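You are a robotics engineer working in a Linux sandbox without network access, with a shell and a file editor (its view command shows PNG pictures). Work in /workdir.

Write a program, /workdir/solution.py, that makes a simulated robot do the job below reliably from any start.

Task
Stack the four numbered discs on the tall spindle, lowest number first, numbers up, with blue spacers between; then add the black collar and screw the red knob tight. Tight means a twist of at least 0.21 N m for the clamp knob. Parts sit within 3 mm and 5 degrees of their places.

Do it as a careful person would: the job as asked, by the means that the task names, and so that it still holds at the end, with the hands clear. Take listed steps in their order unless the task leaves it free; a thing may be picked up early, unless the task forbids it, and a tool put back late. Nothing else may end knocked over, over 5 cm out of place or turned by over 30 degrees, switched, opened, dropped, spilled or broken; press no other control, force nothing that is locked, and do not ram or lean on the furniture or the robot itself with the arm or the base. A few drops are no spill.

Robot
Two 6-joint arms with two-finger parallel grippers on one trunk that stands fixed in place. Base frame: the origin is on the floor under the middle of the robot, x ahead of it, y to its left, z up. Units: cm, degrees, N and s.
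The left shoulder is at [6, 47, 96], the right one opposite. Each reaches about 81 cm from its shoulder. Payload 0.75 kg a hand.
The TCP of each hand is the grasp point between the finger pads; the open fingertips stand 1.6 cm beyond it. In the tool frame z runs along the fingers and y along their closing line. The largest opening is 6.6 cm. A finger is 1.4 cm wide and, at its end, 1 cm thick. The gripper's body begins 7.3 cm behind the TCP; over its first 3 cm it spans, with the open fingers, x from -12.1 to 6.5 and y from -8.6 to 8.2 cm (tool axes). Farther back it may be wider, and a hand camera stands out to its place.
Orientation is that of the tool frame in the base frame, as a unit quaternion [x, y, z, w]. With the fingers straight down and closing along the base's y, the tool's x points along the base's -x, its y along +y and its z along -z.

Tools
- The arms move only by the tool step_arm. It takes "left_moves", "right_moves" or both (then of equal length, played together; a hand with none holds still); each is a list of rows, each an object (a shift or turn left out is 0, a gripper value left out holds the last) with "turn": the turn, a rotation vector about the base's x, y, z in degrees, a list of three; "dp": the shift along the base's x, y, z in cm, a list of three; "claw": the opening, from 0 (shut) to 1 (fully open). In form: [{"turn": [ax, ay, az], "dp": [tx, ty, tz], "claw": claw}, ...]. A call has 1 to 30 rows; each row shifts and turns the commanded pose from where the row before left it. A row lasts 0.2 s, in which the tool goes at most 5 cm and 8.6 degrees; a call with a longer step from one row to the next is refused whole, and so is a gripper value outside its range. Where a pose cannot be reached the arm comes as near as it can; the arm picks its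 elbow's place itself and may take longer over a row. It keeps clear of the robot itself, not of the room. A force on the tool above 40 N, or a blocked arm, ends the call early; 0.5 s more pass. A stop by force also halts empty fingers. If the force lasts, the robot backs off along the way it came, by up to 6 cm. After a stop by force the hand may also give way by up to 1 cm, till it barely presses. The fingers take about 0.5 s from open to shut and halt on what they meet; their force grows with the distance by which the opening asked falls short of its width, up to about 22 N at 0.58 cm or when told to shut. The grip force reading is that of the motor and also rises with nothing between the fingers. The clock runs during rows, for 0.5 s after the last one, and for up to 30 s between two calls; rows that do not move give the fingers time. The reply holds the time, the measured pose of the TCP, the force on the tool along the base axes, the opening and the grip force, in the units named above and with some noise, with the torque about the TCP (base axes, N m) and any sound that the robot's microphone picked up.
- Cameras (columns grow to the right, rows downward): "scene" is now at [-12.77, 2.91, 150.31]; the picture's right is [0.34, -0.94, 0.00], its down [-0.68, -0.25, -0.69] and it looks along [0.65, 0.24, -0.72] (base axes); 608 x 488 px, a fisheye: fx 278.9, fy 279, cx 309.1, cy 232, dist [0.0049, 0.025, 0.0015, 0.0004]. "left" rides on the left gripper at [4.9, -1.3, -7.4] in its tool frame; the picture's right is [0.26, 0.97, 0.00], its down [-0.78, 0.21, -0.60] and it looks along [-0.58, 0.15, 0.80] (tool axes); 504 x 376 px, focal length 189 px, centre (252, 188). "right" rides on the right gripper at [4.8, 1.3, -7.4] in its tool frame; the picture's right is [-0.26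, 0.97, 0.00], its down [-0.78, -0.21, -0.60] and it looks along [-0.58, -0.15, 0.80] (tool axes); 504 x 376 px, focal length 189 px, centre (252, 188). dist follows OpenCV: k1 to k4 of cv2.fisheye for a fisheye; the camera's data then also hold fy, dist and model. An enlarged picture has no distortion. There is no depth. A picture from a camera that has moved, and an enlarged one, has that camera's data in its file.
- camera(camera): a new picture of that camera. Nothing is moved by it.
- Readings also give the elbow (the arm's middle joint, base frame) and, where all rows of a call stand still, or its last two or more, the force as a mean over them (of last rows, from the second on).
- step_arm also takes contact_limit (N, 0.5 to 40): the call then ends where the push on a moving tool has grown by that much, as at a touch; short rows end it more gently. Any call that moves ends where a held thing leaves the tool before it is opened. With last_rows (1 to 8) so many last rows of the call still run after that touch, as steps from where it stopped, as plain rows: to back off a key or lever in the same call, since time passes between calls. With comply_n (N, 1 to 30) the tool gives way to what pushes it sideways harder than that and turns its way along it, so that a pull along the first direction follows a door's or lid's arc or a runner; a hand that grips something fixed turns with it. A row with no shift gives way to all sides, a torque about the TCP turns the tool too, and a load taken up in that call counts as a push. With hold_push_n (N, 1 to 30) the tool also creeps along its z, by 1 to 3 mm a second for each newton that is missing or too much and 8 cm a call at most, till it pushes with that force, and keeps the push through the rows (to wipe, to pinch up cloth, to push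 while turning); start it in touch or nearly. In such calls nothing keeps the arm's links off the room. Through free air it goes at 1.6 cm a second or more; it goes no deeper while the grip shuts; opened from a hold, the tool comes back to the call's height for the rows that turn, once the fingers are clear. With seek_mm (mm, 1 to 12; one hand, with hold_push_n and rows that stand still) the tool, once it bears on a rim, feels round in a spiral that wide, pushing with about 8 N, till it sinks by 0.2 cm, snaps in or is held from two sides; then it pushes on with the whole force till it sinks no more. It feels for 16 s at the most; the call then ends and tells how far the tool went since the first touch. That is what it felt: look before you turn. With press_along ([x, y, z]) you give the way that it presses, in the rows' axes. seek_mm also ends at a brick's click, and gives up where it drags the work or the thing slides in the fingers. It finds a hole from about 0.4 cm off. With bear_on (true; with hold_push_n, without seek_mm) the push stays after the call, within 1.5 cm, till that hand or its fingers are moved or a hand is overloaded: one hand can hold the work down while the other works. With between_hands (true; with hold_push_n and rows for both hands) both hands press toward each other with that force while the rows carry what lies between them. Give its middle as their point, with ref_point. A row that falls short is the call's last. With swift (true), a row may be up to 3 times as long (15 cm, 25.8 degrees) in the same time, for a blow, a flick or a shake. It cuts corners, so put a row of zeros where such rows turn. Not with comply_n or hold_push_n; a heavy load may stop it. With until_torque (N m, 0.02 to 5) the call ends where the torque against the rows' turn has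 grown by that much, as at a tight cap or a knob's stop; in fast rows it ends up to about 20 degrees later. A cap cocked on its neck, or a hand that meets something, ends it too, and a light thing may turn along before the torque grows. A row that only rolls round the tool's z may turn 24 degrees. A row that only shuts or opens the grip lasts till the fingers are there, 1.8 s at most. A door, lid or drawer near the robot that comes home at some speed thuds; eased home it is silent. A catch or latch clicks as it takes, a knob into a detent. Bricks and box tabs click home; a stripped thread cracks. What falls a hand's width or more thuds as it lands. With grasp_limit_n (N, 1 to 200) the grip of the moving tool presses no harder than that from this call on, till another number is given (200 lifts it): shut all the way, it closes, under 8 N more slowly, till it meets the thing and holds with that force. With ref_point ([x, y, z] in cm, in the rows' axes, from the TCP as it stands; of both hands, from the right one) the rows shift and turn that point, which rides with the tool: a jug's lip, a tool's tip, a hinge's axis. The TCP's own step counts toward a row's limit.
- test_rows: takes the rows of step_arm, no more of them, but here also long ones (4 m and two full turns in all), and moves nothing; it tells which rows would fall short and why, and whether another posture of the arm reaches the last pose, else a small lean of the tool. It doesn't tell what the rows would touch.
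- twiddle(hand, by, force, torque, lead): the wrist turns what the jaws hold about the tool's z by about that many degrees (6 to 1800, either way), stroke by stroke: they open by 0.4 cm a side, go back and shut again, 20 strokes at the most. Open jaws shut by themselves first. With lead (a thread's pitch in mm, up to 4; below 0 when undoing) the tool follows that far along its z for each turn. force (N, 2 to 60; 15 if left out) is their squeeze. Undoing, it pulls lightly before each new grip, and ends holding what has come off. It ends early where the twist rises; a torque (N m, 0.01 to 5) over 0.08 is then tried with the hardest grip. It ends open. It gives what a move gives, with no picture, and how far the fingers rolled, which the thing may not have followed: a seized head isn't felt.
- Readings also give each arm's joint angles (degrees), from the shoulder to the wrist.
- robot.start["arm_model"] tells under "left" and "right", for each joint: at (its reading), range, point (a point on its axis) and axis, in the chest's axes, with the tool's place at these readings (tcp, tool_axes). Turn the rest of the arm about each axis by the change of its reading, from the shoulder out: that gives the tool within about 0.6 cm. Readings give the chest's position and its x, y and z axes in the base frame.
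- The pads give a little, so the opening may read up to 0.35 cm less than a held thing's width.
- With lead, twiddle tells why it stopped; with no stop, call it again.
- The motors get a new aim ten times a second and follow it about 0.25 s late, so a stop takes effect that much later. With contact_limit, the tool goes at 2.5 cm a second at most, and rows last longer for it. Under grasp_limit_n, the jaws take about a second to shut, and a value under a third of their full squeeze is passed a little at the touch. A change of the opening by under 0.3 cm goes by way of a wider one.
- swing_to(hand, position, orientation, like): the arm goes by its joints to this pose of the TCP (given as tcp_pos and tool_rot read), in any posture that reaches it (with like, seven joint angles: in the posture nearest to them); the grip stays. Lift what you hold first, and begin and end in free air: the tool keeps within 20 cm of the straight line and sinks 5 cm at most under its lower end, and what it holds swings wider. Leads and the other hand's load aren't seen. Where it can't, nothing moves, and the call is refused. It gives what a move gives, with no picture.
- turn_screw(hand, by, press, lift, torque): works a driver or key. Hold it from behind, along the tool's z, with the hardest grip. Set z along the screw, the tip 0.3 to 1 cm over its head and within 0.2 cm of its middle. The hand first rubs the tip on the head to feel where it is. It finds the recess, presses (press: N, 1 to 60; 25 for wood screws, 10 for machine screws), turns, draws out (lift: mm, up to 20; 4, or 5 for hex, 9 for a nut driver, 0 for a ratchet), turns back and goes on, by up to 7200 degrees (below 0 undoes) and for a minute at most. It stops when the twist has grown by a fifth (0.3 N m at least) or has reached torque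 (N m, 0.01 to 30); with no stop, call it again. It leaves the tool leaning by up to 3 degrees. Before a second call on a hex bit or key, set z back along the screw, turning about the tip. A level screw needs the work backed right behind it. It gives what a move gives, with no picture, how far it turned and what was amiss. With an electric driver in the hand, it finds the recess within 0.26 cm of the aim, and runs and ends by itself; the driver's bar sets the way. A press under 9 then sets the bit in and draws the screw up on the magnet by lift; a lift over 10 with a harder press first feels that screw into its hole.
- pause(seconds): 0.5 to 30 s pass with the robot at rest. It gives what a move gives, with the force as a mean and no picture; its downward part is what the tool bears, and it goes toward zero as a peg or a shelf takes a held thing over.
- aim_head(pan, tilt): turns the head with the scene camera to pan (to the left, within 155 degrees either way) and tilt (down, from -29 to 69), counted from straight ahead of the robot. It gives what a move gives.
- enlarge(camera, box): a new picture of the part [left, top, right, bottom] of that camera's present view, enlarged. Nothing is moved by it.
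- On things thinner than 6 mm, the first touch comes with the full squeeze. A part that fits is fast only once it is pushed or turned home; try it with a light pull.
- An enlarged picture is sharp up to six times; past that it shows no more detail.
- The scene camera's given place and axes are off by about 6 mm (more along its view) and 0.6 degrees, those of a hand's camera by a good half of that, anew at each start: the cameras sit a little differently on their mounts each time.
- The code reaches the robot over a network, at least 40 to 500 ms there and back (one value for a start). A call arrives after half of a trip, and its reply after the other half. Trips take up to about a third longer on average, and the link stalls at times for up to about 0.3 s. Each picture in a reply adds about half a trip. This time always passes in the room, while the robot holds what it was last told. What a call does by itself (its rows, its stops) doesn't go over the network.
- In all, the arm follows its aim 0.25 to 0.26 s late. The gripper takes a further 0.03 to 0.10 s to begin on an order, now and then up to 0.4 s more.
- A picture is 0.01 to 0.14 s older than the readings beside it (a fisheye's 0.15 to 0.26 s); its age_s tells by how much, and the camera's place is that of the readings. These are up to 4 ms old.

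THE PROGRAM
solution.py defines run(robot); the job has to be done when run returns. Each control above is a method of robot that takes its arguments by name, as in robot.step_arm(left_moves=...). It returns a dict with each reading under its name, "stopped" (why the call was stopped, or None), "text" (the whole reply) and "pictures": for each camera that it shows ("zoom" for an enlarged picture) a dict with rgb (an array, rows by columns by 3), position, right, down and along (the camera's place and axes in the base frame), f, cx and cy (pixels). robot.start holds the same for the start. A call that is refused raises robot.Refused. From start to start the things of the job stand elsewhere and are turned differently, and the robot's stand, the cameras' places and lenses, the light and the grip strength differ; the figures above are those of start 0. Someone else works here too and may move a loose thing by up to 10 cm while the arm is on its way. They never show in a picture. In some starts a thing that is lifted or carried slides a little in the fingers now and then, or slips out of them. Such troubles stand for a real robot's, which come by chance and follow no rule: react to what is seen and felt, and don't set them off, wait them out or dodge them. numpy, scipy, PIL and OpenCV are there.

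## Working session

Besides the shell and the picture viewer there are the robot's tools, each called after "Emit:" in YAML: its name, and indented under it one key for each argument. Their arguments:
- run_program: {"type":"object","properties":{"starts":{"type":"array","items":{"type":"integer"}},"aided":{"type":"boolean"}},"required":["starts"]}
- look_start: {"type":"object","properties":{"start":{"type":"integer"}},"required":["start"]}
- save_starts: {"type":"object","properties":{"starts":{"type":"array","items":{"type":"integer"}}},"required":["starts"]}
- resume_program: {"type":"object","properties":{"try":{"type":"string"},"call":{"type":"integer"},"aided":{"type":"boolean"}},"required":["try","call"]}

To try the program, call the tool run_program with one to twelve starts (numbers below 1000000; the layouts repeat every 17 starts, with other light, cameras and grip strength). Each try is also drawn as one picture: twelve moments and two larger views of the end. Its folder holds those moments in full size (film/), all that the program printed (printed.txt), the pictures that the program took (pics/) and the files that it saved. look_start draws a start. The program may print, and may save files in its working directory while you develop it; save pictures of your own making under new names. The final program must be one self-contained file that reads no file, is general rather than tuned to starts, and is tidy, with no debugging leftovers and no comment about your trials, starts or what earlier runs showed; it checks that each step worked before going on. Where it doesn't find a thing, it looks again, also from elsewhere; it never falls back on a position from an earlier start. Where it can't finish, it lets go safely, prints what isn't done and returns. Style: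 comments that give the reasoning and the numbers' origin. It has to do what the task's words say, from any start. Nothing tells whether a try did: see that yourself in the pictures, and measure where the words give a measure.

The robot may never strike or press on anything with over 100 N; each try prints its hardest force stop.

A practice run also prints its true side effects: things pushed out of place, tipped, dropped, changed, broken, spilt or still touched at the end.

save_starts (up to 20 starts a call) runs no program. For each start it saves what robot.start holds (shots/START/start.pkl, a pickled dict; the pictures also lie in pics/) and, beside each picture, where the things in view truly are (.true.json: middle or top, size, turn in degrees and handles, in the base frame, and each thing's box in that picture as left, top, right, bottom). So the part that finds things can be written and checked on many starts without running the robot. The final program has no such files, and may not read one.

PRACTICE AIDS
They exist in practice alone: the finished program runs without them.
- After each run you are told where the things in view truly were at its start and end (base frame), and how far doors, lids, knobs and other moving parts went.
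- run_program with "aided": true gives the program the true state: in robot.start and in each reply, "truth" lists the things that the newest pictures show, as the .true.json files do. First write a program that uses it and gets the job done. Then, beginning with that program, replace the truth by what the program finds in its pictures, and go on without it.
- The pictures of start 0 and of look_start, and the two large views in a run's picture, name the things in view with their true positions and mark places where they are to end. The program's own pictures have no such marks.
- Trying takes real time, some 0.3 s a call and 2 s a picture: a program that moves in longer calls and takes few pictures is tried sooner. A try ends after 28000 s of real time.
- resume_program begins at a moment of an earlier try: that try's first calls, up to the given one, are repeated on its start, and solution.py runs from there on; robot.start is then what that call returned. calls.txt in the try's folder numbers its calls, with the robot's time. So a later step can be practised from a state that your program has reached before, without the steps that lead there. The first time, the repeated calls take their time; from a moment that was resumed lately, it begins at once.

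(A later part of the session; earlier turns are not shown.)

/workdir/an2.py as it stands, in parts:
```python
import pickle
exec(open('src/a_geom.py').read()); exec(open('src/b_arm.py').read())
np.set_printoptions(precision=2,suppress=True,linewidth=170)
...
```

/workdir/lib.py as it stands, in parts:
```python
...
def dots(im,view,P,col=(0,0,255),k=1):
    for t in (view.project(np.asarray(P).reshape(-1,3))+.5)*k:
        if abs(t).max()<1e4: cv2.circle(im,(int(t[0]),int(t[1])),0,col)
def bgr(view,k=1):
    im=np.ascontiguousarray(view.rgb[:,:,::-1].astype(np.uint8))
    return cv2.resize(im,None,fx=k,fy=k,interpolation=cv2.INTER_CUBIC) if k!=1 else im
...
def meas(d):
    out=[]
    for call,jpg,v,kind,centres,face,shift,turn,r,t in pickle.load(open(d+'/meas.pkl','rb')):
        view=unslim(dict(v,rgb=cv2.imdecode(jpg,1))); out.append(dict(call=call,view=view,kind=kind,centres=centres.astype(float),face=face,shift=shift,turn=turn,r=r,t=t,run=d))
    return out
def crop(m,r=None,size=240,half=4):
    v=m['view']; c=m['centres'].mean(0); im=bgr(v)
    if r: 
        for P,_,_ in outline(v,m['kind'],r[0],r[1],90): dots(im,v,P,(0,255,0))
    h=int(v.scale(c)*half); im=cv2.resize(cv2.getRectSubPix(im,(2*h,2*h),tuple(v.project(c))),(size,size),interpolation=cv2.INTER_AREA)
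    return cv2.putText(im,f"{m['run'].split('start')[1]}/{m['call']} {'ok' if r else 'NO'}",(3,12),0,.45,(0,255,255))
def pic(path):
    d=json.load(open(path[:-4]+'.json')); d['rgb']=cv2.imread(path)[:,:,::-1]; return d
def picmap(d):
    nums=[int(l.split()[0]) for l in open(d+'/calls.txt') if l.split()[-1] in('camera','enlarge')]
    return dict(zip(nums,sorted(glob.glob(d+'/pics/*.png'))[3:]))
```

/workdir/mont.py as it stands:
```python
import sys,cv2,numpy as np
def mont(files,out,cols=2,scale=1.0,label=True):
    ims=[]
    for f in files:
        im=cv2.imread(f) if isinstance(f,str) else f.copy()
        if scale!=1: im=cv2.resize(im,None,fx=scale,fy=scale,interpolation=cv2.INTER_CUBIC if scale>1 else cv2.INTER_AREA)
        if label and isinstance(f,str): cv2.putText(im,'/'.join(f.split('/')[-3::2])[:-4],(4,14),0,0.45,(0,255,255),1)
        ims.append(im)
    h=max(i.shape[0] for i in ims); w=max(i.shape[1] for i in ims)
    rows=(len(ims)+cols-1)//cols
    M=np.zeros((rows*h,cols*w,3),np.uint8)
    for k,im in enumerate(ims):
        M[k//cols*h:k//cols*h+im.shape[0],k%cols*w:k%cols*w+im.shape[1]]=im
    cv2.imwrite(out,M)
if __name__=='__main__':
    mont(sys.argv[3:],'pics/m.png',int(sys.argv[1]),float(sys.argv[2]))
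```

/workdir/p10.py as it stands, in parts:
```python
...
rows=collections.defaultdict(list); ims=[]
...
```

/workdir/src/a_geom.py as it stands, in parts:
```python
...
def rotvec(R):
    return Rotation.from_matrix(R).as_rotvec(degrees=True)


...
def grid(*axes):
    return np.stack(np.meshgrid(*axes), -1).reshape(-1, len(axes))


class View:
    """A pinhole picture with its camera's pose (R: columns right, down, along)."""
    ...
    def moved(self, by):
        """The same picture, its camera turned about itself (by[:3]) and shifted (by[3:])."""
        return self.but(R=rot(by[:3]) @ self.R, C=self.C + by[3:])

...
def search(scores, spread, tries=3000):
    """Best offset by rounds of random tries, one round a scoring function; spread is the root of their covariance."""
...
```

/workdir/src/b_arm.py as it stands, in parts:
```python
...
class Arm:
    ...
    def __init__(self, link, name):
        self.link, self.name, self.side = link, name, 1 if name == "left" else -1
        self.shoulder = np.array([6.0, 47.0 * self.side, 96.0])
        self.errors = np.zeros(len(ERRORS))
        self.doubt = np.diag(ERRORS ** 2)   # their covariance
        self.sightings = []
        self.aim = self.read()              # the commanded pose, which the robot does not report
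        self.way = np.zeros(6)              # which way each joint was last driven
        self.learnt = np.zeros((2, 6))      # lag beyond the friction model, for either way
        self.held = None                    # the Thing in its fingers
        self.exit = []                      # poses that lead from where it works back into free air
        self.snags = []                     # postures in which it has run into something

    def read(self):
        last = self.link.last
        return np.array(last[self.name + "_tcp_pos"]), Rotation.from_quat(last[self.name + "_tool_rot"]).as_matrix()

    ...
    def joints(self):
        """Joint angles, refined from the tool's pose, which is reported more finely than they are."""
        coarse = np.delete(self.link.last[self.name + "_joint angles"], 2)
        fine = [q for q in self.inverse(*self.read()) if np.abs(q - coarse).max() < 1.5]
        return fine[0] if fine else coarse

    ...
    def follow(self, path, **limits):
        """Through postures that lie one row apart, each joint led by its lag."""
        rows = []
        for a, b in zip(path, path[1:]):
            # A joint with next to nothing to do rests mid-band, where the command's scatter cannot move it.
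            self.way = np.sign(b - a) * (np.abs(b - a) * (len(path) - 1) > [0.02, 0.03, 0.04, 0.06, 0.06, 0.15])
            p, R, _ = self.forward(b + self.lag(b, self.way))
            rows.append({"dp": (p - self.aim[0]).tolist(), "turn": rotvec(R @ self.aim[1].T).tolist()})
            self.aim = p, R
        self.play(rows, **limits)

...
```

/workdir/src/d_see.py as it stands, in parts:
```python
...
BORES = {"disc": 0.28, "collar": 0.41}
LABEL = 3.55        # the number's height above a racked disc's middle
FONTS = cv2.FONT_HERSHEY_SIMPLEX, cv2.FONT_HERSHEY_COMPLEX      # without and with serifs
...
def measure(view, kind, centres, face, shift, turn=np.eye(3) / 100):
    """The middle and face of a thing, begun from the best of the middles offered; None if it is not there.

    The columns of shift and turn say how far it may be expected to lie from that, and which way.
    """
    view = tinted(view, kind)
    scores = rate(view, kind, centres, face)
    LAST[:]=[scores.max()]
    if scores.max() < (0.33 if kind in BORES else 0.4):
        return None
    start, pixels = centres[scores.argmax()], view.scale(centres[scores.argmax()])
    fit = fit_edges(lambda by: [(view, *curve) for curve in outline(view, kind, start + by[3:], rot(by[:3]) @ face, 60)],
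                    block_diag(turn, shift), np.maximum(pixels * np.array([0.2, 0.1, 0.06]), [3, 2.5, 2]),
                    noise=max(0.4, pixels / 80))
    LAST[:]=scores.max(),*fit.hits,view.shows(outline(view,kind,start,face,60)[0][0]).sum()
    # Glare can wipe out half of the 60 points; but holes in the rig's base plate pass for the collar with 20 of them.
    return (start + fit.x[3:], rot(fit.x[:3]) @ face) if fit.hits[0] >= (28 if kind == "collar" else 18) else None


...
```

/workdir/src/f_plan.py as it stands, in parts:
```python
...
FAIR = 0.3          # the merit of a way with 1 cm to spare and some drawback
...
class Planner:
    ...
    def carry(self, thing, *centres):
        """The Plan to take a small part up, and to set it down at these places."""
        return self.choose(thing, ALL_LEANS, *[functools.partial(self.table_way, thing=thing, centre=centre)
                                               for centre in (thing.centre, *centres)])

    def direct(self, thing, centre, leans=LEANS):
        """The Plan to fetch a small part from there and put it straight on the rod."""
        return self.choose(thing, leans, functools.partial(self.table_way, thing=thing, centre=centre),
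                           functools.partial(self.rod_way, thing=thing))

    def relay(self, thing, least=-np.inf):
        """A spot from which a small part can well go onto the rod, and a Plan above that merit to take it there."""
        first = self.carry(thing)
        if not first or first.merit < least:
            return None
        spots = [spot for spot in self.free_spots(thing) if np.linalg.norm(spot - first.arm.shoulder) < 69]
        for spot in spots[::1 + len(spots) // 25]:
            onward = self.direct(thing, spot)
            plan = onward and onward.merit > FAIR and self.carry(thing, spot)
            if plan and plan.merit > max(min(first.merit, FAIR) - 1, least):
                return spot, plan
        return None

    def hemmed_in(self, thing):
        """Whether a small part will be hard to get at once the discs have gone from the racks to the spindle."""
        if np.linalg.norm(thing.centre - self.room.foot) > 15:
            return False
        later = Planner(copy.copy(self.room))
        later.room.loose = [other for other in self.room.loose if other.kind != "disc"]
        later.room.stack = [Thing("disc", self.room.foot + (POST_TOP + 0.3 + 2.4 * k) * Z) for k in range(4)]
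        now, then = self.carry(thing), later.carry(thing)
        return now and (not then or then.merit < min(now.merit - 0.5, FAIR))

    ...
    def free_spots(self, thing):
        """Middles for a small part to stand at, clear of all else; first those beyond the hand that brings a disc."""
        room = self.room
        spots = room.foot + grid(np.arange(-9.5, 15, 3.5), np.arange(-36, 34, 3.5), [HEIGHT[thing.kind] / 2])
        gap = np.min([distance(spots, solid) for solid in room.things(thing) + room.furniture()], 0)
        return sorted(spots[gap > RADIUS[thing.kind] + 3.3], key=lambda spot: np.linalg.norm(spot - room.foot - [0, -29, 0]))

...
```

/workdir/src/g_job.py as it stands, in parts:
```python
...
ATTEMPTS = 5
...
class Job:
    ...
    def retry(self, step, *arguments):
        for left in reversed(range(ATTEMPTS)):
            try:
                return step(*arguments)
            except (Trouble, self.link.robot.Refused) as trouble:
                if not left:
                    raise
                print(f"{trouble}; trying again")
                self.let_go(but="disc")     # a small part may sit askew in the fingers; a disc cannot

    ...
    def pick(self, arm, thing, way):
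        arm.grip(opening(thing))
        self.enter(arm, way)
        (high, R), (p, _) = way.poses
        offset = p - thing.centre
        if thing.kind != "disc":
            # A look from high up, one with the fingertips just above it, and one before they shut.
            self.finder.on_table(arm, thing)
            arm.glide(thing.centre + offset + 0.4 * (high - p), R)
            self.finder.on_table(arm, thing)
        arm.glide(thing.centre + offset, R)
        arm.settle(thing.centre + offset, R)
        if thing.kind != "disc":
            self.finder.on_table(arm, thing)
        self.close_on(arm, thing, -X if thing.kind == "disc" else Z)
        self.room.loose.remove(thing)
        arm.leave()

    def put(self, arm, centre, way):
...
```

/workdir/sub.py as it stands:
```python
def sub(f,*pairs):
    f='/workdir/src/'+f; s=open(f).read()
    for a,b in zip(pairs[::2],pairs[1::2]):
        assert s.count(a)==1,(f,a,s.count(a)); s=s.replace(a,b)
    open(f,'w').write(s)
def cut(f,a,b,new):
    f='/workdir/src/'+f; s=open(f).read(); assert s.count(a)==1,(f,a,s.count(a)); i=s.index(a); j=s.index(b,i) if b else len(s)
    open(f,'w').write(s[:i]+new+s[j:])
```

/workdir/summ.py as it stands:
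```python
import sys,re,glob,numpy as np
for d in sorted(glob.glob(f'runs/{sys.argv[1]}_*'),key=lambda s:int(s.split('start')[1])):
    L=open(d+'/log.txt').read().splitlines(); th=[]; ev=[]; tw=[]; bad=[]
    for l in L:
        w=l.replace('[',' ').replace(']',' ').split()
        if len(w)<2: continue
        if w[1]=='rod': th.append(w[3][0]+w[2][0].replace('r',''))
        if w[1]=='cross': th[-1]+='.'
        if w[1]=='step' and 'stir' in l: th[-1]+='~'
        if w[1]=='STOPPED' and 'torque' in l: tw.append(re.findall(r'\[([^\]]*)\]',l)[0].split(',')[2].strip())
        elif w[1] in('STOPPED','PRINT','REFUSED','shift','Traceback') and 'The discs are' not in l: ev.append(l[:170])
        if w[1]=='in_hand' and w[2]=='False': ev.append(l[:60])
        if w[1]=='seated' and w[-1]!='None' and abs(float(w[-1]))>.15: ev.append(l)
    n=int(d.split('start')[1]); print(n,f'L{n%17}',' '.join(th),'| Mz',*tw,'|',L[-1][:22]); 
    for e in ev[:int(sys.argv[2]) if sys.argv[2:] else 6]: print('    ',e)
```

Emit:
run_program:
  starts: [64,66,77,102,81,83,87,91,92,95,88,89]
  aided: true

```text
start 64: the program ran to its end; ended at 822 s after 512 calls; force stops 0; side effects: none; picture: runs/026_start64/film.png
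truly, at the start (base frame, cm): numbered disc middle [56.8, 3.3, 85.8], turned -90.0 degrees; spacer middle [43.5, -19.5, 80.9], turned -90.0 degrees; numbered disc middle [44.8, 16.8, 85.8], turned -90.0 degrees; spacer middle [43.5, -25.7, 80.9], turned -90.0 degrees; numbered disc middle [44.8, 3.3, 85.8], turned -90.0 degrees; spacer middle [45.4, -33.8, 80.9], turned 146.0 degrees; numbered disc middle [56.8, 16.8, 85.8], turned -90.0 degrees; clamp collar middle [53.7, -19.1, 80.6], turned -74.0 degrees; clamp knob middle [52.6, -35.6, 81.0], turned -35.0 degrees
truly, at the end (base frame, cm): numbered disc middle [47.8, -10.5, 85.8], turned -89.0 degrees; spacer middle [47.8, -10.5, 87.0], turned -107.0 degrees; numbered disc middle [47.8, -10.6, 88.2], turned -57.0 degrees; spacer middle [47.8, -10.5, 89.4], turned -142.0 degrees; numbered disc middle [47.8, -10.6, 90.6], turned -153.0 degrees; spacer middle [47.8, -10.5, 91.8], turned 32.0 degrees; numbered disc middle [47.8, -10.5, 93.0], turned -109.0 degrees; clamp collar middle [47.8, -10.5, 93.9], turned -111.0 degrees; clamp knob middle [47.8, -10.5, 95.5], turned 82.0 degrees
truly, parts that move: enter key slides from 0 (shut) to 1 (open) mm: -0 at the start, -0 to -0 on the way, -0 at the end
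The discs are stacked and the knob is tight.

start 66: the program ran to its end; ended at 892 s after 491 calls; force stops 0; side effects: none; picture: runs/026_start66/film.png
truly, at the start (base frame, cm): numbered disc middle [46.8, 3.3, 85.8], turned -90.0 degrees; spacer middle [33.5, -19.5, 80.9], turned -90.0 degrees; numbered disc middle [34.8, 16.8, 85.8], turned -90.0 degrees; spacer middle [33.5, -25.7, 80.9], turned -90.0 degrees; numbered disc middle [34.8, 3.3, 85.8], turned -90.0 degrees; spacer middle [31.4, -41.4, 80.9], turned -88.0 degrees; numbered disc middle [46.8, 16.8, 85.8], turned -90.0 degrees; clamp collar middle [57.4, -9.3, 80.6], turned -77.0 degrees; clamp knob middle [43.0, 1.0, 81.0], turned 62.0 degrees
truly, at the end (base frame, cm): numbered disc middle [37.8, -10.6, 85.8], turned -92.0 degrees; numbered disc middle [37.8, -10.6, 88.2], turned -37.0 degrees; numbered disc middle [37.8, -10.5, 90.6], turned -115.0 degrees; numbered disc middle [37.9, -10.5, 93.0], turned -38.0 degrees; clamp collar middle [37.8, -10.5, 93.9], turned -68.0 degrees; clamp knob middle [37.8, -10.5, 95.5], turned -117.0 degrees
truly, parts that move: enter key slides from 0 (shut) to 1 (open) mm: -0 at the start, -0 to -0 on the way, -0 at the end; laptop lid turns from 0 (shut) to 130 (open) degrees: 106 at the start, 106 to 106 on the way, 106 at the end
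The discs are stacked and the knob is tight.

start 77: the program ran to its end; ended at 814 s after 496 calls; force stops 0; side effects: none; picture: runs/026_start77/film.png
truly, at the start (base frame, cm): numbered disc middle [46.8, -1.7, 85.8], turned -90.0 degrees; spacer middle [35.3, -25.9, 80.9], turned -115.0 degrees; numbered disc middle [34.8, 11.8, 85.8], turned -90.0 degrees; spacer middle [35.8, -31.7, 80.9], turned -98.0 degrees; numbered disc middle [34.8, -1.7, 85.8], turned -90.0 degrees; spacer middle [33.6, -43.2, 80.9], turned -118.0 degrees; numbered disc middle [46.8, 11.8, 85.8], turned -90.0 degrees; clamp collar middle [51.0, -19.6, 80.6], turned 173.0 degrees; clamp knob middle [48.3, -11.7, 81.0], turned 18.0 degrees
truly, at the end (base frame, cm): numbered disc middle [37.8, -15.5, 85.8], turned -110.0 degrees; spacer middle [37.8, -15.5, 87.0], turned -95.0 degrees; numbered disc middle [37.8, -15.4, 88.2], turned -39.0 degrees; spacer middle [37.8, -15.5, 89.4], turned -79.0 degrees; numbered disc middle [37.8, -15.5, 90.6], turned -130.0 degrees; spacer middle [37.8, -15.5, 91.8], turned -76.0 degrees; numbered disc middle [37.8, -15.6, 93.0], turned -76.0 degrees; clamp collar middle [37.8, -15.4, 93.9], turned -178.0 degrees; clamp knob middle [37.8, -15.5, 95.5], turned 56.0 degrees
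truly, parts that move: enter key slides from 0 (shut) to 1 (open) mm: -0 at the start, -0 to -0 on the way, -0 at the end
row 1 steps farther than a row can; nothing moved; trying again
The discs are stacked and the knob is tight.

start 102: the program ran to its end; ended at 953 s after 562 calls; force stops 0; side effects: none; picture: runs/026_start102/film.png
truly, at the start (base frame, cm): numbered disc middle [51.8, 13.3, 85.8], turned -90.0 degrees; spacer middle [49.9, -6.2, 80.9], turned -114.0 degrees; numbered disc middle [39.8, 26.8, 85.8], turned -90.0 degrees; spacer middle [50.5, -12.6, 80.9], turned 120.0 degrees; numbered disc middle [39.8, 13.3, 85.8], turned -90.0 degrees; spacer middle [40.4, -24.7, 80.9], turned 47.0 degrees; numbered disc middle [51.8, 26.8, 85.8], turned -90.0 degrees; clamp knob middle [50.2, -23.0, 81.0], turned 146.0 degrees
truly, at the end (base frame, cm): numbered disc middle [42.8, -0.5, 85.8], turned -90.0 degrees; spacer middle [42.8, -0.5, 87.0], turned -125.0 degrees; numbered disc middle [42.8, -0.6, 88.2], turned -72.0 degrees; spacer middle [42.8, -0.5, 89.4], turned 99.0 degrees; numbered disc middle [42.8, -0.5, 90.6], turned -63.0 degrees; spacer middle [42.8, -0.5, 91.8], turned 1.0 degrees; numbered disc middle [42.8, -0.5, 93.0], turned -89.0 degrees; clamp collar middle [42.7, -0.5, 93.9], turned -89.0 degrees; clamp knob middle [42.8, -0.5, 95.5], turned 174.0 degrees
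truly, parts that move: enter key slides from 0 (shut) to 1 (open) mm: -0 at the start, -0 to -0 on the way, -0 at the end
the knob is no longer where it was seen; trying again
The discs are stacked and the knob is tight.

start 81: the program ran to its end; ended at 861 s after 495 calls; force stops 0; side effects: none; picture: runs/026_start81/film.png
truly, at the start (base frame, cm): numbered disc middle [56.8, 3.3, 85.8], turned -90.0 degrees; spacer middle [43.5, -19.5, 80.9], turned -90.0 degrees; numbered disc middle [44.8, 16.8, 85.8], turned -90.0 degrees; spacer middle [43.5, -25.7, 80.9], turned -90.0 degrees; numbered disc middle [44.8, 3.3, 85.8], turned -90.0 degrees; spacer middle [45.4, -33.8, 80.9], turned 146.0 degrees; numbered disc middle [56.8, 16.8, 85.8], turned -90.0 degrees; clamp collar middle [53.7, -19.1, 80.6], turned -74.0 degrees; clamp knob middle [52.6, -35.6, 81.0], turned -35.0 degrees
truly, at the end (base frame, cm): numbered disc middle [47.8, -10.5, 85.8], turned -90.0 degrees; spacer middle [47.8, -10.5, 87.0], turned -121.0 degrees; numbered disc middle [47.8, -10.5, 88.2], turned -60.0 degrees; spacer middle [47.8, -10.5, 89.4], turned -153.0 degrees; numbered disc middle [47.8, -10.6, 90.6], turned -95.0 degrees; spacer middle [47.8, -10.5, 91.8], turned 9.0 degrees; numbered disc middle [47.8, -10.6, 93.0], turned -157.0 degrees; clamp collar middle [47.8, -10.5, 93.9], turned -177.0 degrees; clamp knob middle [47.8, -10.5, 95.5], turned 80.0 degrees
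truly, parts that move: enter key slides from 0 (shut) to 1 (open) mm: -0 at the start, -0 to -0 on the way, -0 at the end
The discs are stacked and the knob is tight.

start 83: the program ran to its end; ended at 842 s after 491 calls; force stops 0; side effects: none; picture: runs/026_start83/film.png
truly, at the start (base frame, cm): numbered disc middle [46.8, 3.3, 85.8], turned -90.0 degrees; spacer middle [33.5, -19.5, 80.9], turned -90.0 degrees; numbered disc middle [34.8, 16.8, 85.8], turned -90.0 degrees; spacer middle [33.5, -25.7, 80.9], turned -90.0 degrees; numbered disc middle [34.8, 3.3, 85.8], turned -90.0 degrees; spacer middle [31.4, -41.4, 80.9], turned -88.0 degrees; numbered disc middle [46.8, 16.8, 85.8], turned -90.0 degrees; clamp collar middle [57.4, -9.2, 80.6], turned -77.0 degrees; clamp knob middle [43.0, 1.0, 81.0], turned 62.0 degrees
truly, at the end (base frame, cm): numbered disc middle [37.8, -10.5, 85.8], turned -92.0 degrees; spacer middle [37.8, -10.5, 87.0], turned -111.0 degrees; numbered disc middle [37.8, -10.6, 88.2], turned -50.0 degrees; spacer middle [37.8, -10.5, 89.4], turned -81.0 degrees; numbered disc middle [37.9, -10.5, 90.6], turned -126.0 degrees; spacer middle [37.8, -10.4, 91.8], turned -51.0 degrees; numbered disc middle [37.9, -10.5, 93.0], turned -60.0 degrees; clamp collar middle [37.8, -10.5, 93.9], turned -138.0 degrees; clamp knob middle [37.8, -10.5, 95.5], turned 32.0 degrees
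truly, parts that move: enter key slides from 0 (shut) to 1 (open) mm: -0 at the start, -0 to -0 on the way, -0 at the end; laptop lid turns from 0 (shut) to 130 (open) degrees: 106 at the start, 106 to 106 on the way, 106 at the end
the knob is no longer where it was seen; trying again
The discs are stacked and the knob is tight.

start 87: the program ran to its end; ended at 865 s after 476 calls; force stops 0; side effects: none; picture: runs/026_start87/film.png
truly, at the start (base frame, cm): numbered disc middle [41.8, 3.3, 85.8], turned -90.0 degrees; spacer middle [28.7, -17.2, 80.9], turned 99.0 degrees; numbered disc middle [29.8, 16.8, 85.8], turned -90.0 degrees; spacer middle [28.5, -25.7, 80.9], turned -90.0 degrees; numbered disc middle [29.8, 3.3, 85.8], turned -90.0 degrees; spacer middle [28.5, -31.9, 80.9], turned -90.0 degrees; numbered disc middle [41.8, 16.8, 85.8], turned -90.0 degrees; clamp collar middle [36.7, 3.2, 80.6], turned 45.0 degrees; clamp knob middle [34.0, -34.4, 81.0], turned 152.0 degrees
truly, at the end (base frame, cm): numbered disc middle [32.8, -10.5, 85.8], turned -93.0 degrees; spacer middle [32.8, -10.5, 91.8], turned 110.0 degrees; numbered disc middle [32.8, -10.5, 88.2], turned -31.0 degrees; spacer middle [32.8, -10.4, 87.0], turned -90.0 degrees; numbered disc middle [32.8, -10.5, 90.6], turned -119.0 degrees; spacer middle [32.8, -10.5, 89.4], turned -61.0 degrees; numbered disc middle [32.8, -10.5, 93.0], turned -69.0 degrees; clamp collar middle [32.8, -10.5, 93.9], turned 34.0 degrees; clamp knob middle [32.8, -10.5, 95.5], turned 158.0 degrees
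truly, parts that move: enter key slides from 0 (shut) to 1 (open) mm: -0 at the start, -0 to -0 on the way, -0 at the end
the knob is no longer where it was seen; trying again
The discs are stacked and the knob is tight.

start 91: the program ran to its end; ended at 973 s after 494 calls; force stops 0; side effects: none; picture: runs/026_start91/film.png
truly, at the start (base frame, cm): numbered disc middle [51.8, 3.3, 85.8], turned -90.0 degrees; spacer middle [38.5, -19.5, 80.9], turned -90.0 degrees; numbered disc middle [39.8, 16.8, 85.8], turned -90.0 degrees; spacer middle [38.5, -25.7, 80.9], turned -90.0 degrees; numbered disc middle [39.8, 3.3, 85.8], turned -90.0 degrees; spacer middle [37.4, -38.3, 80.9], turned -126.0 degrees; numbered disc middle [51.8, 16.8, 85.8], turned -90.0 degrees; clamp collar middle [45.0, 0.0, 80.6], turned 57.0 degrees; clamp knob middle [56.1, -37.6, 81.0], turned -119.0 degrees
truly, at the end (base frame, cm): numbered disc middle [42.8, -10.6, 85.8], turned -93.0 degrees; spacer middle [42.8, -10.5, 87.0], turned -100.0 degrees; numbered disc middle [42.8, -10.5, 88.2], turned -62.0 degrees; spacer middle [42.8, -10.5, 89.4], turned -70.0 degrees; numbered disc middle [42.7, -10.5, 90.6], turned -124.0 degrees; spacer middle [42.7, -10.5, 91.8], turned -97.0 degrees; numbered disc middle [42.8, -10.5, 93.0], turned -60.0 degrees; clamp collar middle [42.8, -10.5, 93.9], turned 62.0 degrees; clamp knob middle [42.8, -10.5, 95.5], turned -162.0 degrees
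truly, parts that move: enter key slides from 0 (shut) to 1 (open) mm: -0 at the start, -0 to -0 on the way, -0 at the end
the spacer is no longer where it was seen; trying again
The discs are stacked and the knob is tight.

start 92: the program ran to its end; ended at 601 s after 377 calls; force stops 0; side effects: none; picture: runs/026_start92/film.png
truly, at the start (base frame, cm): numbered disc middle [41.8, -1.7, 85.8], turned -90.0 degrees; spacer middle [28.5, -24.5, 80.9], turned -90.0 degrees; numbered disc middle [29.8, 11.8, 85.8], turned -90.0 degrees; spacer middle [26.9, -29.2, 80.9], turned -95.0 degrees; numbered disc middle [29.8, -1.7, 85.8], turned -90.0 degrees; spacer middle [27.1, -38.5, 80.9], turned -12.0 degrees; numbered disc middle [41.8, 11.8, 85.8], turned -90.0 degrees; clamp collar middle [34.2, 5.1, 80.6], turned 22.0 degrees; clamp knob middle [40.4, -19.1, 81.0], turned -17.0 degrees
truly, at the end (base frame, cm): numbered disc middle [32.8, -15.5, 85.8], turned -122.0 degrees; numbered disc middle [32.8, -15.5, 88.2], turned -114.0 degrees; spacer middle [32.8, -15.5, 87.0], turned -66.0 degrees; numbered disc middle [32.9, -15.5, 90.6], turned -138.0 degrees; spacer middle [32.7, -15.5, 89.4], turned 17.0 degrees; numbered disc middle [32.9, -15.6, 93.0], turned -89.0 degrees; clamp collar middle [23.4, -9.6, 80.6], turned -177.0 degrees; clamp knob middle [40.4, -19.1, 81.0], turned -17.0 degrees
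truly, parts that move: enter key slides from 0 (shut) to 1 (open) mm: -0 at the start, -0 to -0 on the way, -0 at the end
the collar is no longer where it was seen; trying again
the collar is no longer where it was seen; trying again
the collar is no longer where it was seen; trying again
the collar is no longer where it was seen; trying again
Not done: the collar is no longer where it was seen. On the spindle: disc 21, spacer, disc 22, spacer, disc 23, spacer, disc 24.

start 95: the program ran to its end; ended at 1058 s after 528 calls; force stops 0; side effects: none; picture: runs/026_start95/film.png
truly, at the start (base frame, cm): numbered disc middle [46.8, 8.3, 85.8], turned -90.0 degrees; spacer middle [33.5, -14.5, 80.9], turned -90.0 degrees; numbered disc middle [34.8, 21.8, 85.8], turned -90.0 degrees; spacer middle [36.0, -22.5, 80.9], turned 60.0 degrees; numbered disc middle [34.8, 8.3, 85.8], turned -90.0 degrees; spacer middle [44.7, -35.4, 80.9], turned 133.0 degrees; numbered disc middle [46.8, 21.8, 85.8], turned -90.0 degrees; clamp collar middle [43.3, -14.5, 80.6], turned 94.0 degrees; clamp knob middle [41.0, 5.1, 81.0], turned -23.0 degrees
truly, at the end (base frame, cm): numbered disc middle [37.8, -5.5, 85.8], turned -90.0 degrees; spacer middle [37.8, -5.5, 87.0], turned -112.0 degrees; numbered disc middle [37.8, -5.6, 88.2], turned -54.0 degrees; spacer middle [37.8, -5.5, 89.4], turned -1.0 degrees; numbered disc middle [37.8, -5.6, 90.6], turned -154.0 degrees; spacer middle [37.8, -5.5, 91.8], turned -67.0 degrees; numbered disc middle [37.8, -5.5, 93.0], turned -49.0 degrees; clamp collar middle [37.8, -5.5, 93.9], turned 89.0 degrees; clamp knob middle [37.8, -5.5, 95.5], turned -120.0 degrees
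truly, parts that move: green button slides from 0 (shut) to 4 (open) mm: -0 at the start, -0 to -0 on the way, -0 at the end; enter key slides from 0 (shut) to 1 (open) mm: -0 at the start, -0 to -0 on the way, -0 at the end
The discs are stacked and the knob is tight.

start 88: the program ran to its end; ended at 879 s after 518 calls; force stops 0; side effects: none; picture: runs/026_start88/film.png
truly, at the start (base frame, cm): numbered disc middle [51.8, -1.7, 85.8], turned -90.0 degrees; spacer middle [38.5, -24.5, 80.9], turned -90.0 degrees; numbered disc middle [39.8, 11.8, 85.8], turned -90.0 degrees; spacer middle [37.4, -34.6, 80.9], turned -178.0 degrees; numbered disc middle [39.8, -1.7, 85.8], turned -90.0 degrees; spacer middle [37.3, -45.3, 80.9], turned -31.0 degrees; numbered disc middle [51.8, 11.8, 85.8], turned -90.0 degrees; clamp collar middle [53.4, -29.3, 80.6], turned 59.0 degrees; clamp knob middle [37.7, -12.7, 81.0], turned 172.0 degrees
truly, at the end (base frame, cm): numbered disc middle [42.8, -15.5, 85.8], turned -129.0 degrees; spacer middle [42.8, -15.5, 87.0], turned -110.0 degrees; numbered disc middle [42.8, -15.6, 88.2], turned -57.0 degrees; spacer middle [42.8, -15.5, 89.4], turned -158.0 degrees; numbered disc middle [42.7, -15.5, 90.6], turned -153.0 degrees; spacer middle [42.8, -15.6, 91.8], turned 8.0 degrees; numbered disc middle [42.8, -15.5, 93.0], turned -85.0 degrees; clamp collar middle [42.8, -15.5, 93.9], turned 78.0 degrees; clamp knob middle [42.8, -15.5, 95.5], turned 1.0 degrees
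truly, parts that move: enter key slides from 0 (shut) to 1 (open) mm: -0 at the start, -0 to -0 on the way, -0 at the end
The discs are stacked and the knob is tight.

start 89: the program ran to its end; ended at 850 s after 489 calls; force stops 0; side effects: none; picture: runs/026_start89/film.png
truly, at the start (base frame, cm): numbered disc middle [51.8, -6.7, 85.8], turned -90.0 degrees; spacer middle [38.6, -31.0, 80.9], turned -90.0 degrees; numbered disc middle [39.8, 6.8, 85.8], turned -90.0 degrees; spacer middle [38.5, -35.7, 80.9], turned -90.0 degrees; numbered disc middle [39.8, -6.7, 85.8], turned -90.0 degrees; spacer middle [38.5, -41.9, 80.9], turned -90.0 degrees; numbered disc middle [51.8, 6.8, 85.8], turned -90.0 degrees; clamp collar middle [49.6, -18.0, 80.6], turned 120.0 degrees; clamp knob middle [45.3, -33.1, 81.0], turned 26.0 degrees
truly, at the end (base frame, cm): numbered disc middle [42.8, -20.5, 85.8], turned -119.0 degrees; spacer middle [42.8, -20.5, 87.0], turned -70.0 degrees; numbered disc middle [42.8, -20.6, 88.2], turned -36.0 degrees; spacer middle [42.8, -20.5, 89.4], turned -60.0 degrees; numbered disc middle [42.9, -20.5, 90.6], turned 161.0 degrees; spacer middle [42.7, -20.5, 91.8], turned -61.0 degrees; numbered disc middle [42.9, -20.5, 93.0], turned -85.0 degrees; clamp collar middle [42.8, -20.5, 93.9], turned 119.0 degrees; clamp knob middle [42.8, -20.5, 95.5], turned -5.0 degrees
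truly, parts that move: enter key slides from 0 (shut) to 1 (open) mm: -0 at the start, -0 to -0 on the way, -0 at the end
the collar is no longer where it was seen; trying again
The discs are stacked and the knob is tight.
```

```bash
cd /workdir; python3 summ.py 026 3 | cut -c1-130; grep -A26 "shift" runs/026_start92/log.txt | cut -c1-170; grep -B6 -A4 REFUSED runs/026_start77/log.txt | cut -c1-200
cat > v2.py <<'E'
exec(open('lib.py').read())
M=[m for m in meas(sys.argv[1]) if m['kind']==sys.argv[2] and m['call']>=int(sys.argv[3]) and m['view'].C[2]<140][:int(sys.argv[4])]
mont([crop(m,m['r'],360,4.5) for m in M],'pics/m.png',4)
E
python3 v2.py runs/026_start92 collar 300 8
```

```text
64 L13 d. s. d. s. d. s. d. c. k.~ | Mz -0.17 -0.29 -0.32 -0.43 | 822/512 cpu 106.733105
66 L15 d. s. d. s. d. s.~ d.~ c. k.~~ | Mz -0.2 -0.4 -0.41 | 892/491 cpu 123.112197
     203/120 shift right knob [ 38.25 -40.5   81.05]
77 L9 d. s. d. s. d. s.~ d. c. k.~~~~. | Mz -0.25 -0.29 -0.32 | 814/496 cpu 112.075967
     81/53 shift right knob [ 38.75 -48.5   81.05]
     406/287 REFUSED step_arm row 1 steps farther than a row can; nothing moved
     406/287 PRINT row 1 steps farther than a row can; nothing moved; trying again
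81 L13 d. s. d. s. d. s. d.~ c. k. | Mz -0.29 -0.32 | 861/495 cpu 105.912324
83 L15 d. s. d. s. d. s. d. c. k.~~~ | Mz -0.2 -0.28 -0.31 | 842/491 cpu 145.828849
     477/344 PRINT the knob is no longer where it was seen; trying again
     481/350 shift left knob [29.   -4.5  81.05]
87 L2 d. s. d. s.~ d. s. d. c. k. | Mz -0.31 -0.32 -0.35 | 864/476 cpu 146.702278
     86/53 shift right spacer [ 34.  -42.5  80.9]
     555/353 PRINT the knob is no longer where it was seen; trying again
88 L3 d. s.~ d. s. d. s.~ d. c.~~~~. k. | Mz -0.19 -0.34 -0.31 | 879/518 cpu 106.328549
     86/55 shift right knob [ 45.25 -48.    81.05]
89 L4 d. s.~ d.~~~ s. d. s.~ d. c. k. | Mz -0.22 -0.32 -0.35 | 850/489 cpu 123.212425
     90/55 shift right collar [ 42.75 -49.    80.6 ]
     500/332 PRINT the collar is no longer where it was seen; trying again
91 L6 d. s. d. s. d.~ s. d. c. k. | Mz -0.17 -0.42 -0.41 | 973/494 cpu 132.177125
     308/168 PRINT the spacer is no longer where it was seen; trying again
     555/320 shift left collar [ 33.5 -11.5  80.6]
92 L7 d. s.~~ d. s.~ d. s. d. | Mz | 601/377 cpu 140.638210
     87/53 shift right spacer [ 34.25 -45.5   80.9 ]
     470/307 shift left collar [ 23.75 -10.5   80.6 ]
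     532/330 PRINT the collar is no longer where it was seen; trying again
95 L10 d. s. d. s.~~ d. s.~~ d. c. k.~~~~.~ | Mz -0.29 -0.25 -0.31 | 1058/528 cpu 170.86813
     614/359 shift left knob [27.75  1.   81.05]
102 L0 d.~ s. d. s.~~ d.~ s. d. c. k.~~ | Mz -0.37 -0.45 -0.43 | 953/562 cpu 156.173672
     471/328 shift left collar [32.25  5.5  80.6 ]
     525/343 in_hand False [0.11 0.   1.35] [ 0.25 -0.   -0.97] 4
     579/385 PRINT the knob is no longer where it was seen; trying again
87/53 shift right spacer [ 34.25 -45.5   80.9 ]
87/53 plan right spacer 0 1.835 2.481 [ 44.24   3.12 120.89   1.09  57.48 139.6 ]
107/56   measure spacer [ 0.98 60.   60.  ] [ 28.91 -25.54  80.89] vs guess [-0.09 -0.1  -0.01] err [ 0.41 -1.04 -0.01]
109/58   measure spacer [ 0.97 60.   60.  ] [ 28.92 -25.53  80.88] vs guess [ 0.03  0.03 -0.01] err [ 0.42 -1.03 -0.02]
111/60   measure spacer [ 0.94 58.   60.  ] [ 28.91 -25.54  80.87] vs guess [ 0.01  0.01 -0.02] err [ 0.41 -1.04 -0.03]
113/61 closed right spacer 3.07 [0.05 0.   0.95]
117/64   measure spacer [ 0.96 55.   60.  ] [ 34.18 -45.41  87.89] vs guess [-0.09 -0.06 -0.04] err [ 0.38 -1.11 -0.11]
117/64 in_hand True [-0.05 -0.02  0.99] [-0.   -0.01 -1.  ] 3.07
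122/67 settle right 3 [0.18 0.03 0.04] q [  4.69   6.94 133.21   1.7   41.29 139.96] dq [ 0.04 -0.09  0.25 -0.16  0.04 -0.05] [ 1. -1.  1. -1.  0.  1.] [ 0.05  0.    0.  
128/70 plan right disc 21 (np.float64(5.380296642803703), array([ 45.42,  34.83,  58.58,  15.61,  74.05, -45.04]))
140/76 settle right 3 [ 0.01 -0.08 -0.18] q [ 45.36  37.5   67.81  17.01  62.57 -48.36] dq [ 0.07  0.01 -0.37 -0.1   0.34  0.03] [-1.  1.  1.  1. -1.  0.] [ 0.05 -0.05  0
141/77 closed right disc 21 0.58 [-0.29  0.    3.92]
144/78 rod right disc 21 (np.float64(2.0846488943094608), array([ 17.67,  35.44,  92.41,  74.47, 111.83, -38.47]))
150/82   measure disc [ 0.82 51.   18.   60.  ] [ 33.35 -16.44  96.5 ] vs guess [ 0.04  0.08 -0.01] err [ 0.45 -0.94 -0.  ]
150/82 in_hand True [-0.38 -0.    3.95] [0.01 1.   0.  ] 0.58
156/88 cross right disc 21 [-0.08 -0.02  0.35]
157/89 step right disc 21 0.05 [ 0.07  0.01 -0.05]
158/90 step right disc 21 -0.1 [ 0.02 -0.04 -0.08]
159/91 step right disc 21 -0.25 [ 0.05  0.06 -0.11]
160/92 step right disc 21 -0.4 [ 0.02  0.02 -0.54]
173/98   measure disc [ 0.62 50.   16.   60.  ] [ 33.31 -16.42  85.81] vs guess [0.06 0.08 0.04] err [ 0.51 -0.92  0.01]
173/98 seated None disc 21 0.012
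173/99   measure spacer [0.02] None vs guess None err None
173/99 seated None spacer None
173/102 survey spacer[ 27.4  -30.12] spacer[ 27.57 -39.39] spacer[ 34.4  -45.25] collar[34.67  4.19] knob[ 40.94 -19.96]
173/102 plan right spacer 30 0.641 3.092 [ 21.4   14.36 113.06  20.39  78.65  33.73]
183/105   measure spacer [ 0.99 55.   60.  ] [ 27.28 -30.26  80.96] vs guess [-0.11 -0.12  0.07] err [ 0.38 -1.06  0.06]
--
470/307 shift left collar [ 23.75 -10.5   80.6 ]
470/307 plan left collar 15 0.404 1.836 [49.25 46.18 52.48 11.72 93.87 49.12]
500/310   measure collar [ 0.5 47.  20.  60. ] [34.66  4.14 80.63] vs guess [-0.01 -0.03  0.04] err [ 0.46 -0.96  0.03]
502/312   measure collar [ 0.59 47.   19.   60.  ] [34.68  4.15 80.62] vs guess [ 0.04  0.03 -0.01] err [ 0.48 -0.95  0.02]
504/314   measure collar [ 0.54 44.   17.   60.  ] [34.67  4.14 80.6 ] vs guess [ 0.02  0.01 -0.02] err [ 0.47 -0.96 -0.  ]
506/315 closed left collar 4.27 [-0.1  -0.    1.21]
513/319   measure collar [ 0.4 29.  16.  60. ] [22.25 -9.45 84.99] vs guess [-0.01  0.01 -0.03] err [ 0.45 -0.95 -0.01]
513/319 in_hand True [-0.12 -0.01  1.23] [ 0.27  0.   -0.96] 4.27
525/326 plan right collar 15 1.411 2.062 [  73.43   13.4   108.25  -16.07   54.81 -102.23]
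532/330   measure collar [0.26] None vs guess None err None
532/330 PRINT the collar is no longer where it was seen; trying again
538/334   measure collar [0.13] None vs guess None err None
538/334 seated None collar None
538/337 survey collar[ 23.95 -10.47] knob[ 40.94 -19.96]
538/337 plan right collar 15 1.334 1.937 [  73.15   13.54  108.04  -16.03   54.81 -102.53]
549/341   measure collar [0.28] None vs guess None err None
549/341 PRINT the collar is no longer where it was seen; trying again
555/345   measure collar [0.13] None vs guess None err None
555/345 seated None collar None
555/348 survey collar[ 23.95 -10.47] knob[ 40.94 -19.96]
555/348 plan right collar 15 1.332 1.936 [  73.15   13.54  108.05  -16.03   54.81 -102.53]
565/352   measure collar [0.27] None vs guess None err None
565/352 PRINT the collar is no longer where it was seen; trying again
570/356   measure collar [0.13] None vs guess None err None
570/356 seated None collar None
570/359 survey collar[ 23.95 -10.47] knob[ 40.94 -19.96]
570/359 plan right collar 15 1.331 1.935 [  73.15   13.54  108.05  -16.03   54.81 -102.53]
388/274 step right spacer -0.25 [ 0.03 -0.   -0.63]
396/279   measure spacer [ 0.78 46.   60.  ] [ 37.82 -15.91  91.76] vs guess [ 0.07  0.09 -0.02] err [ 0.02 -0.41 -0.04]
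396/279 seated None spacer -0.044
396/282 survey knob[ 38.79 -48.41] collar[ 50.93 -19.99]
396/283 in_rack disc 24 True [0.  0.1 0. ]
396/283 plan right disc 24 (np.float64(2.6466679003208826), array([ 43.11,  50.26,  51.21,  57.84,  48.9 , -74.87]))
406/287 REFUSED step_arm row 1 steps farther than a row can; nothing moved
406/287 settle right 1 [ 0.01 -0.13 -0.68] q [ 43.05  55.95  55.    65.32  44.62 -85.68] dq [ 0.02 -0.42 -0.18  0.31  0.23 -0.3 ] [ 0. -1. -1.  1.  1. -1.] [-0.05 -0.48 -0.14  0.09 -0.08 -0.15  0.06  
406/287 PRINT row 1 steps farther than a row can; nothing moved; trying again
411/292 survey knob[ 38.78 -48.42] collar[ 50.93 -19.99]
411/293 in_rack disc 24 True [0.  0.1 0. ]
```

View /workdir/pics/m.png

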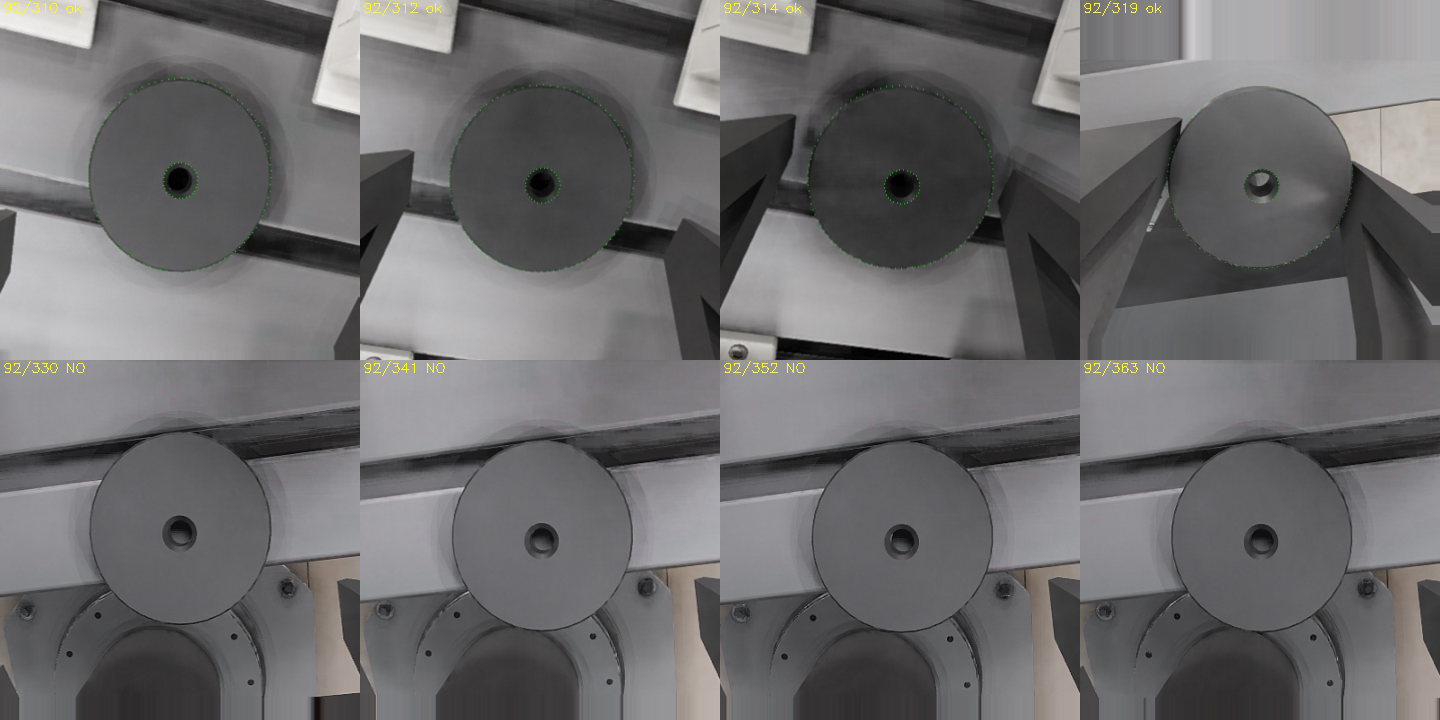

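```bash
cd /workdir && cat p10.py; cat > v3.py <<'E'
exec(open('lib.py').read())
import re
d='runs/026_start92'; L=open(d+'/log.txt').read(); foot,corr=[np.array(x.split(),float) for x in re.search(r'foot \[(.*?)\] \[(.*?)\]',L).groups()]
ims=[]
M=picmap(d); v=View(pic(M[max(c for c in M if c<=326)])).moved(corr); m=[m for m in meas(d) if m['call']==330][0]
for v in (v,m['view']):
    im=bgr(v)
    for x,c in((-10,(0,0,255)),(-12.5,(0,255,0)),(15,(255,0,0)),(17.5,(0,255,255))): dots(im,v,foot+grid([x],np.arange(-50,40,.3),[0]),c)
    ims.append(im)
mont(ims,'pics/m.png',2)
E
python3 v3.py
```

```text
exec(open('lib.py').read())
import re
rows=collections.defaultdict(list); ims=[]
for d in sorted(glob.glob('runs/023_*')+glob.glob('runs/019_*')):
    M=meas(d); off=np.median([m['r'][0]-m['t']['centre'] for m in M if m['r'] and m['t']],0)
    for m in M:
        if sys.argv[1:] and m['kind'] not in sys.argv[1:]: continue
        r=measure(m['view'],m['kind'],m['centres'],m['face'],m['shift'],m['turn']); c=m['centres'].mean(0)
        where='hand' if hasattr(m['view'],'given') else 'scene'; where+='-table' if c[2]<83 else '-stack' if m['shift'][0,0]==.04 else '-held'
        there=m['t'] is not None and np.linalg.norm(m['t']['centre']+off-c)<1.2
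        e=np.abs(r[0]-m['t']['centre']-off).max() if r and there else np.nan
        rows[m['kind'],where,bool(there)].append((LAST[0],LAST[1] if LAST[1:] else 0,e,r is not None))
        if there!=(r is not None) or e>.25: ims.append(crop(m,r,200))
for k in sorted(rows):
    a=np.array(rows[k],float); f=(lambda x:np.sort(x)[:3]) if k[2] else (lambda x:np.sort(x)[-3:])
    print(k,len(a),'acc',int(a[:,3].sum()),'score',f(a[:,0]),'hits',f(a[:,1]),'err',np.sort(a[:,2][np.isfinite(a[:,2])])[-3:])
if ims: mont(ims[:18],'pics/m.png',6)
print(len(ims))
```

View /workdir/pics/m.png

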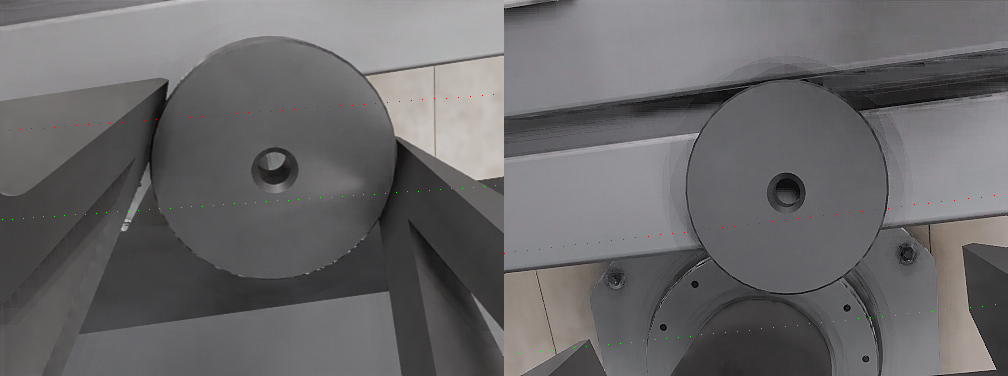

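```bash
cd /workdir && cat > e.py <<'E'
from sub import *
sub('d_see.py','if scores.max() < (0.33 if kind in BORES else 0.4):','if scores.max() < LEAST[kind]:','LABEL = 3.55 ','''LEAST = {"disc": 0.33, "spacer": 0.4, "collar": 0.15, "knob": 0.4}
LABEL = 3.55 ''')
sub('f_plan.py','np.arange(-9.5, 15, 3.5), np.arange(-36, 34, 3.5)','np.arange(-7.5, 14, 3.5), np.arange(-36, 34, 3)','RADIUS[thing.kind] + 3.3]','RADIUS[thing.kind] + 2]')
cut('f_plan.py','        for spot in spots[::1 + len','    def hemmed_in(','''        options = []
        for spot in spots[::1 + len(spots) // 25]:
            onward = self.direct(thing, spot)
            plan = onward and onward.merit > least and self.carry(thing, spot)
            if plan and plan.merit > least:
                options.append((min(onward.merit, FAIR) + min(plan.merit, first.merit - 0.3, FAIR), spot, plan))
                if onward.merit > FAIR and plan.merit > min(first.merit - 0.5, FAIR):
                    break
        return max(options, key=lambda option: option[0])[1:] if options else None

''')
sub('b_arm.py','''            rows.append({"dp": (p - self.aim[0]).tolist(), "turn": rotvec(R @ self.aim[1].T).tolist()})
''','''            shift, turn = p - self.aim[0], rotvec(R @ self.aim[1].T)
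            # Where the shoulder turns about, its lag alone can come to more than a row's 5 cm.
            n = int(max(np.linalg.norm(shift) / 4.9, np.linalg.norm(turn) / 8.5)) + 1
            rows += [{"dp": (shift / n).tolist(), "turn": (turn / n).tolist()}] * n
''')
sub('e_find.py','''            self.room.loose.remove(thing)
''','''            self.room.loose.remove(thing)
            arm.snags.append(arm.joints())      # it may only be glare that hides it from here
''')
sub('b_arm.py','postures in which it has run into something','postures in which the present step has gone wrong')
sub('g_job.py','''        for left in reversed(range(ATTEMPTS)):
''','''        self.left.snags, self.right.snags = [], []
        for left in reversed(range(ATTEMPTS)):
''')
s=open('p10.py').read().replace("glob.glob('runs/023_*')+glob.glob('runs/019_*')","glob.glob('runs/02[3-9]_*/meas.pkl')").replace("    M=meas(d)","    d=d[:-9]; M=meas(d)\n    if not M: continue\n    M=M"); open('p10.py','w').write(s)
E
python3 e.py; export OMP_NUM_THREADS=1 OPENBLAS_NUM_THREADS=1; (python3 t2.py 6 15 10 7 > o1.txt 2>&1 &) ; python3 p10.py collar; sleep 200; cut -d'|' -f8- o1.txt
```

```text
('collar', 'hand-held', True) 37 acc 37 score [0.3  0.35 0.4 ] hits [29. 33. 43.] err [0.13 0.14 0.5 ]
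('collar', 'hand-table', False) 1 acc 0 score [0.25] hits [2.] err []
('collar', 'hand-table', True) 124 acc 120 score [0.26 0.27 0.27] hits [11. 12. 12.] err [0.14 0.15 0.15]
('collar', 'scene-stack', False) 44 acc 0 score [0.19 0.2  0.2 ] hits [8. 8. 8.] err []
('collar', 'scene-stack', True) 31 acc 31 score [0.59 0.6  0.62] hits [44. 44. 46.] err [0.17 0.2  0.2 ]
5
SHIFT collar [ 2. 11.]->[-8.  6.] l30 m-0.7 g0.6|co r30 m0.4 g1.3 e91|kn r15 m1.3 g6.0 e57|stroke r 180 lean0 e58 62s
co r30 m1.3 g2.8 e56|SHIFT knob [ 5. 12.]->NONE|kn l30 m-1.8 g0.2 e32|stroke r 180 lean0 e71 36s
co r30 m1.2 g3.6 e90|SHIFT knob [ 3. 11.]->[ 3. 18.] l15 m0.1 g1.0|kn l30 m0.4 g1.6 e58|stroke r 180 lean0 e56 95s
```

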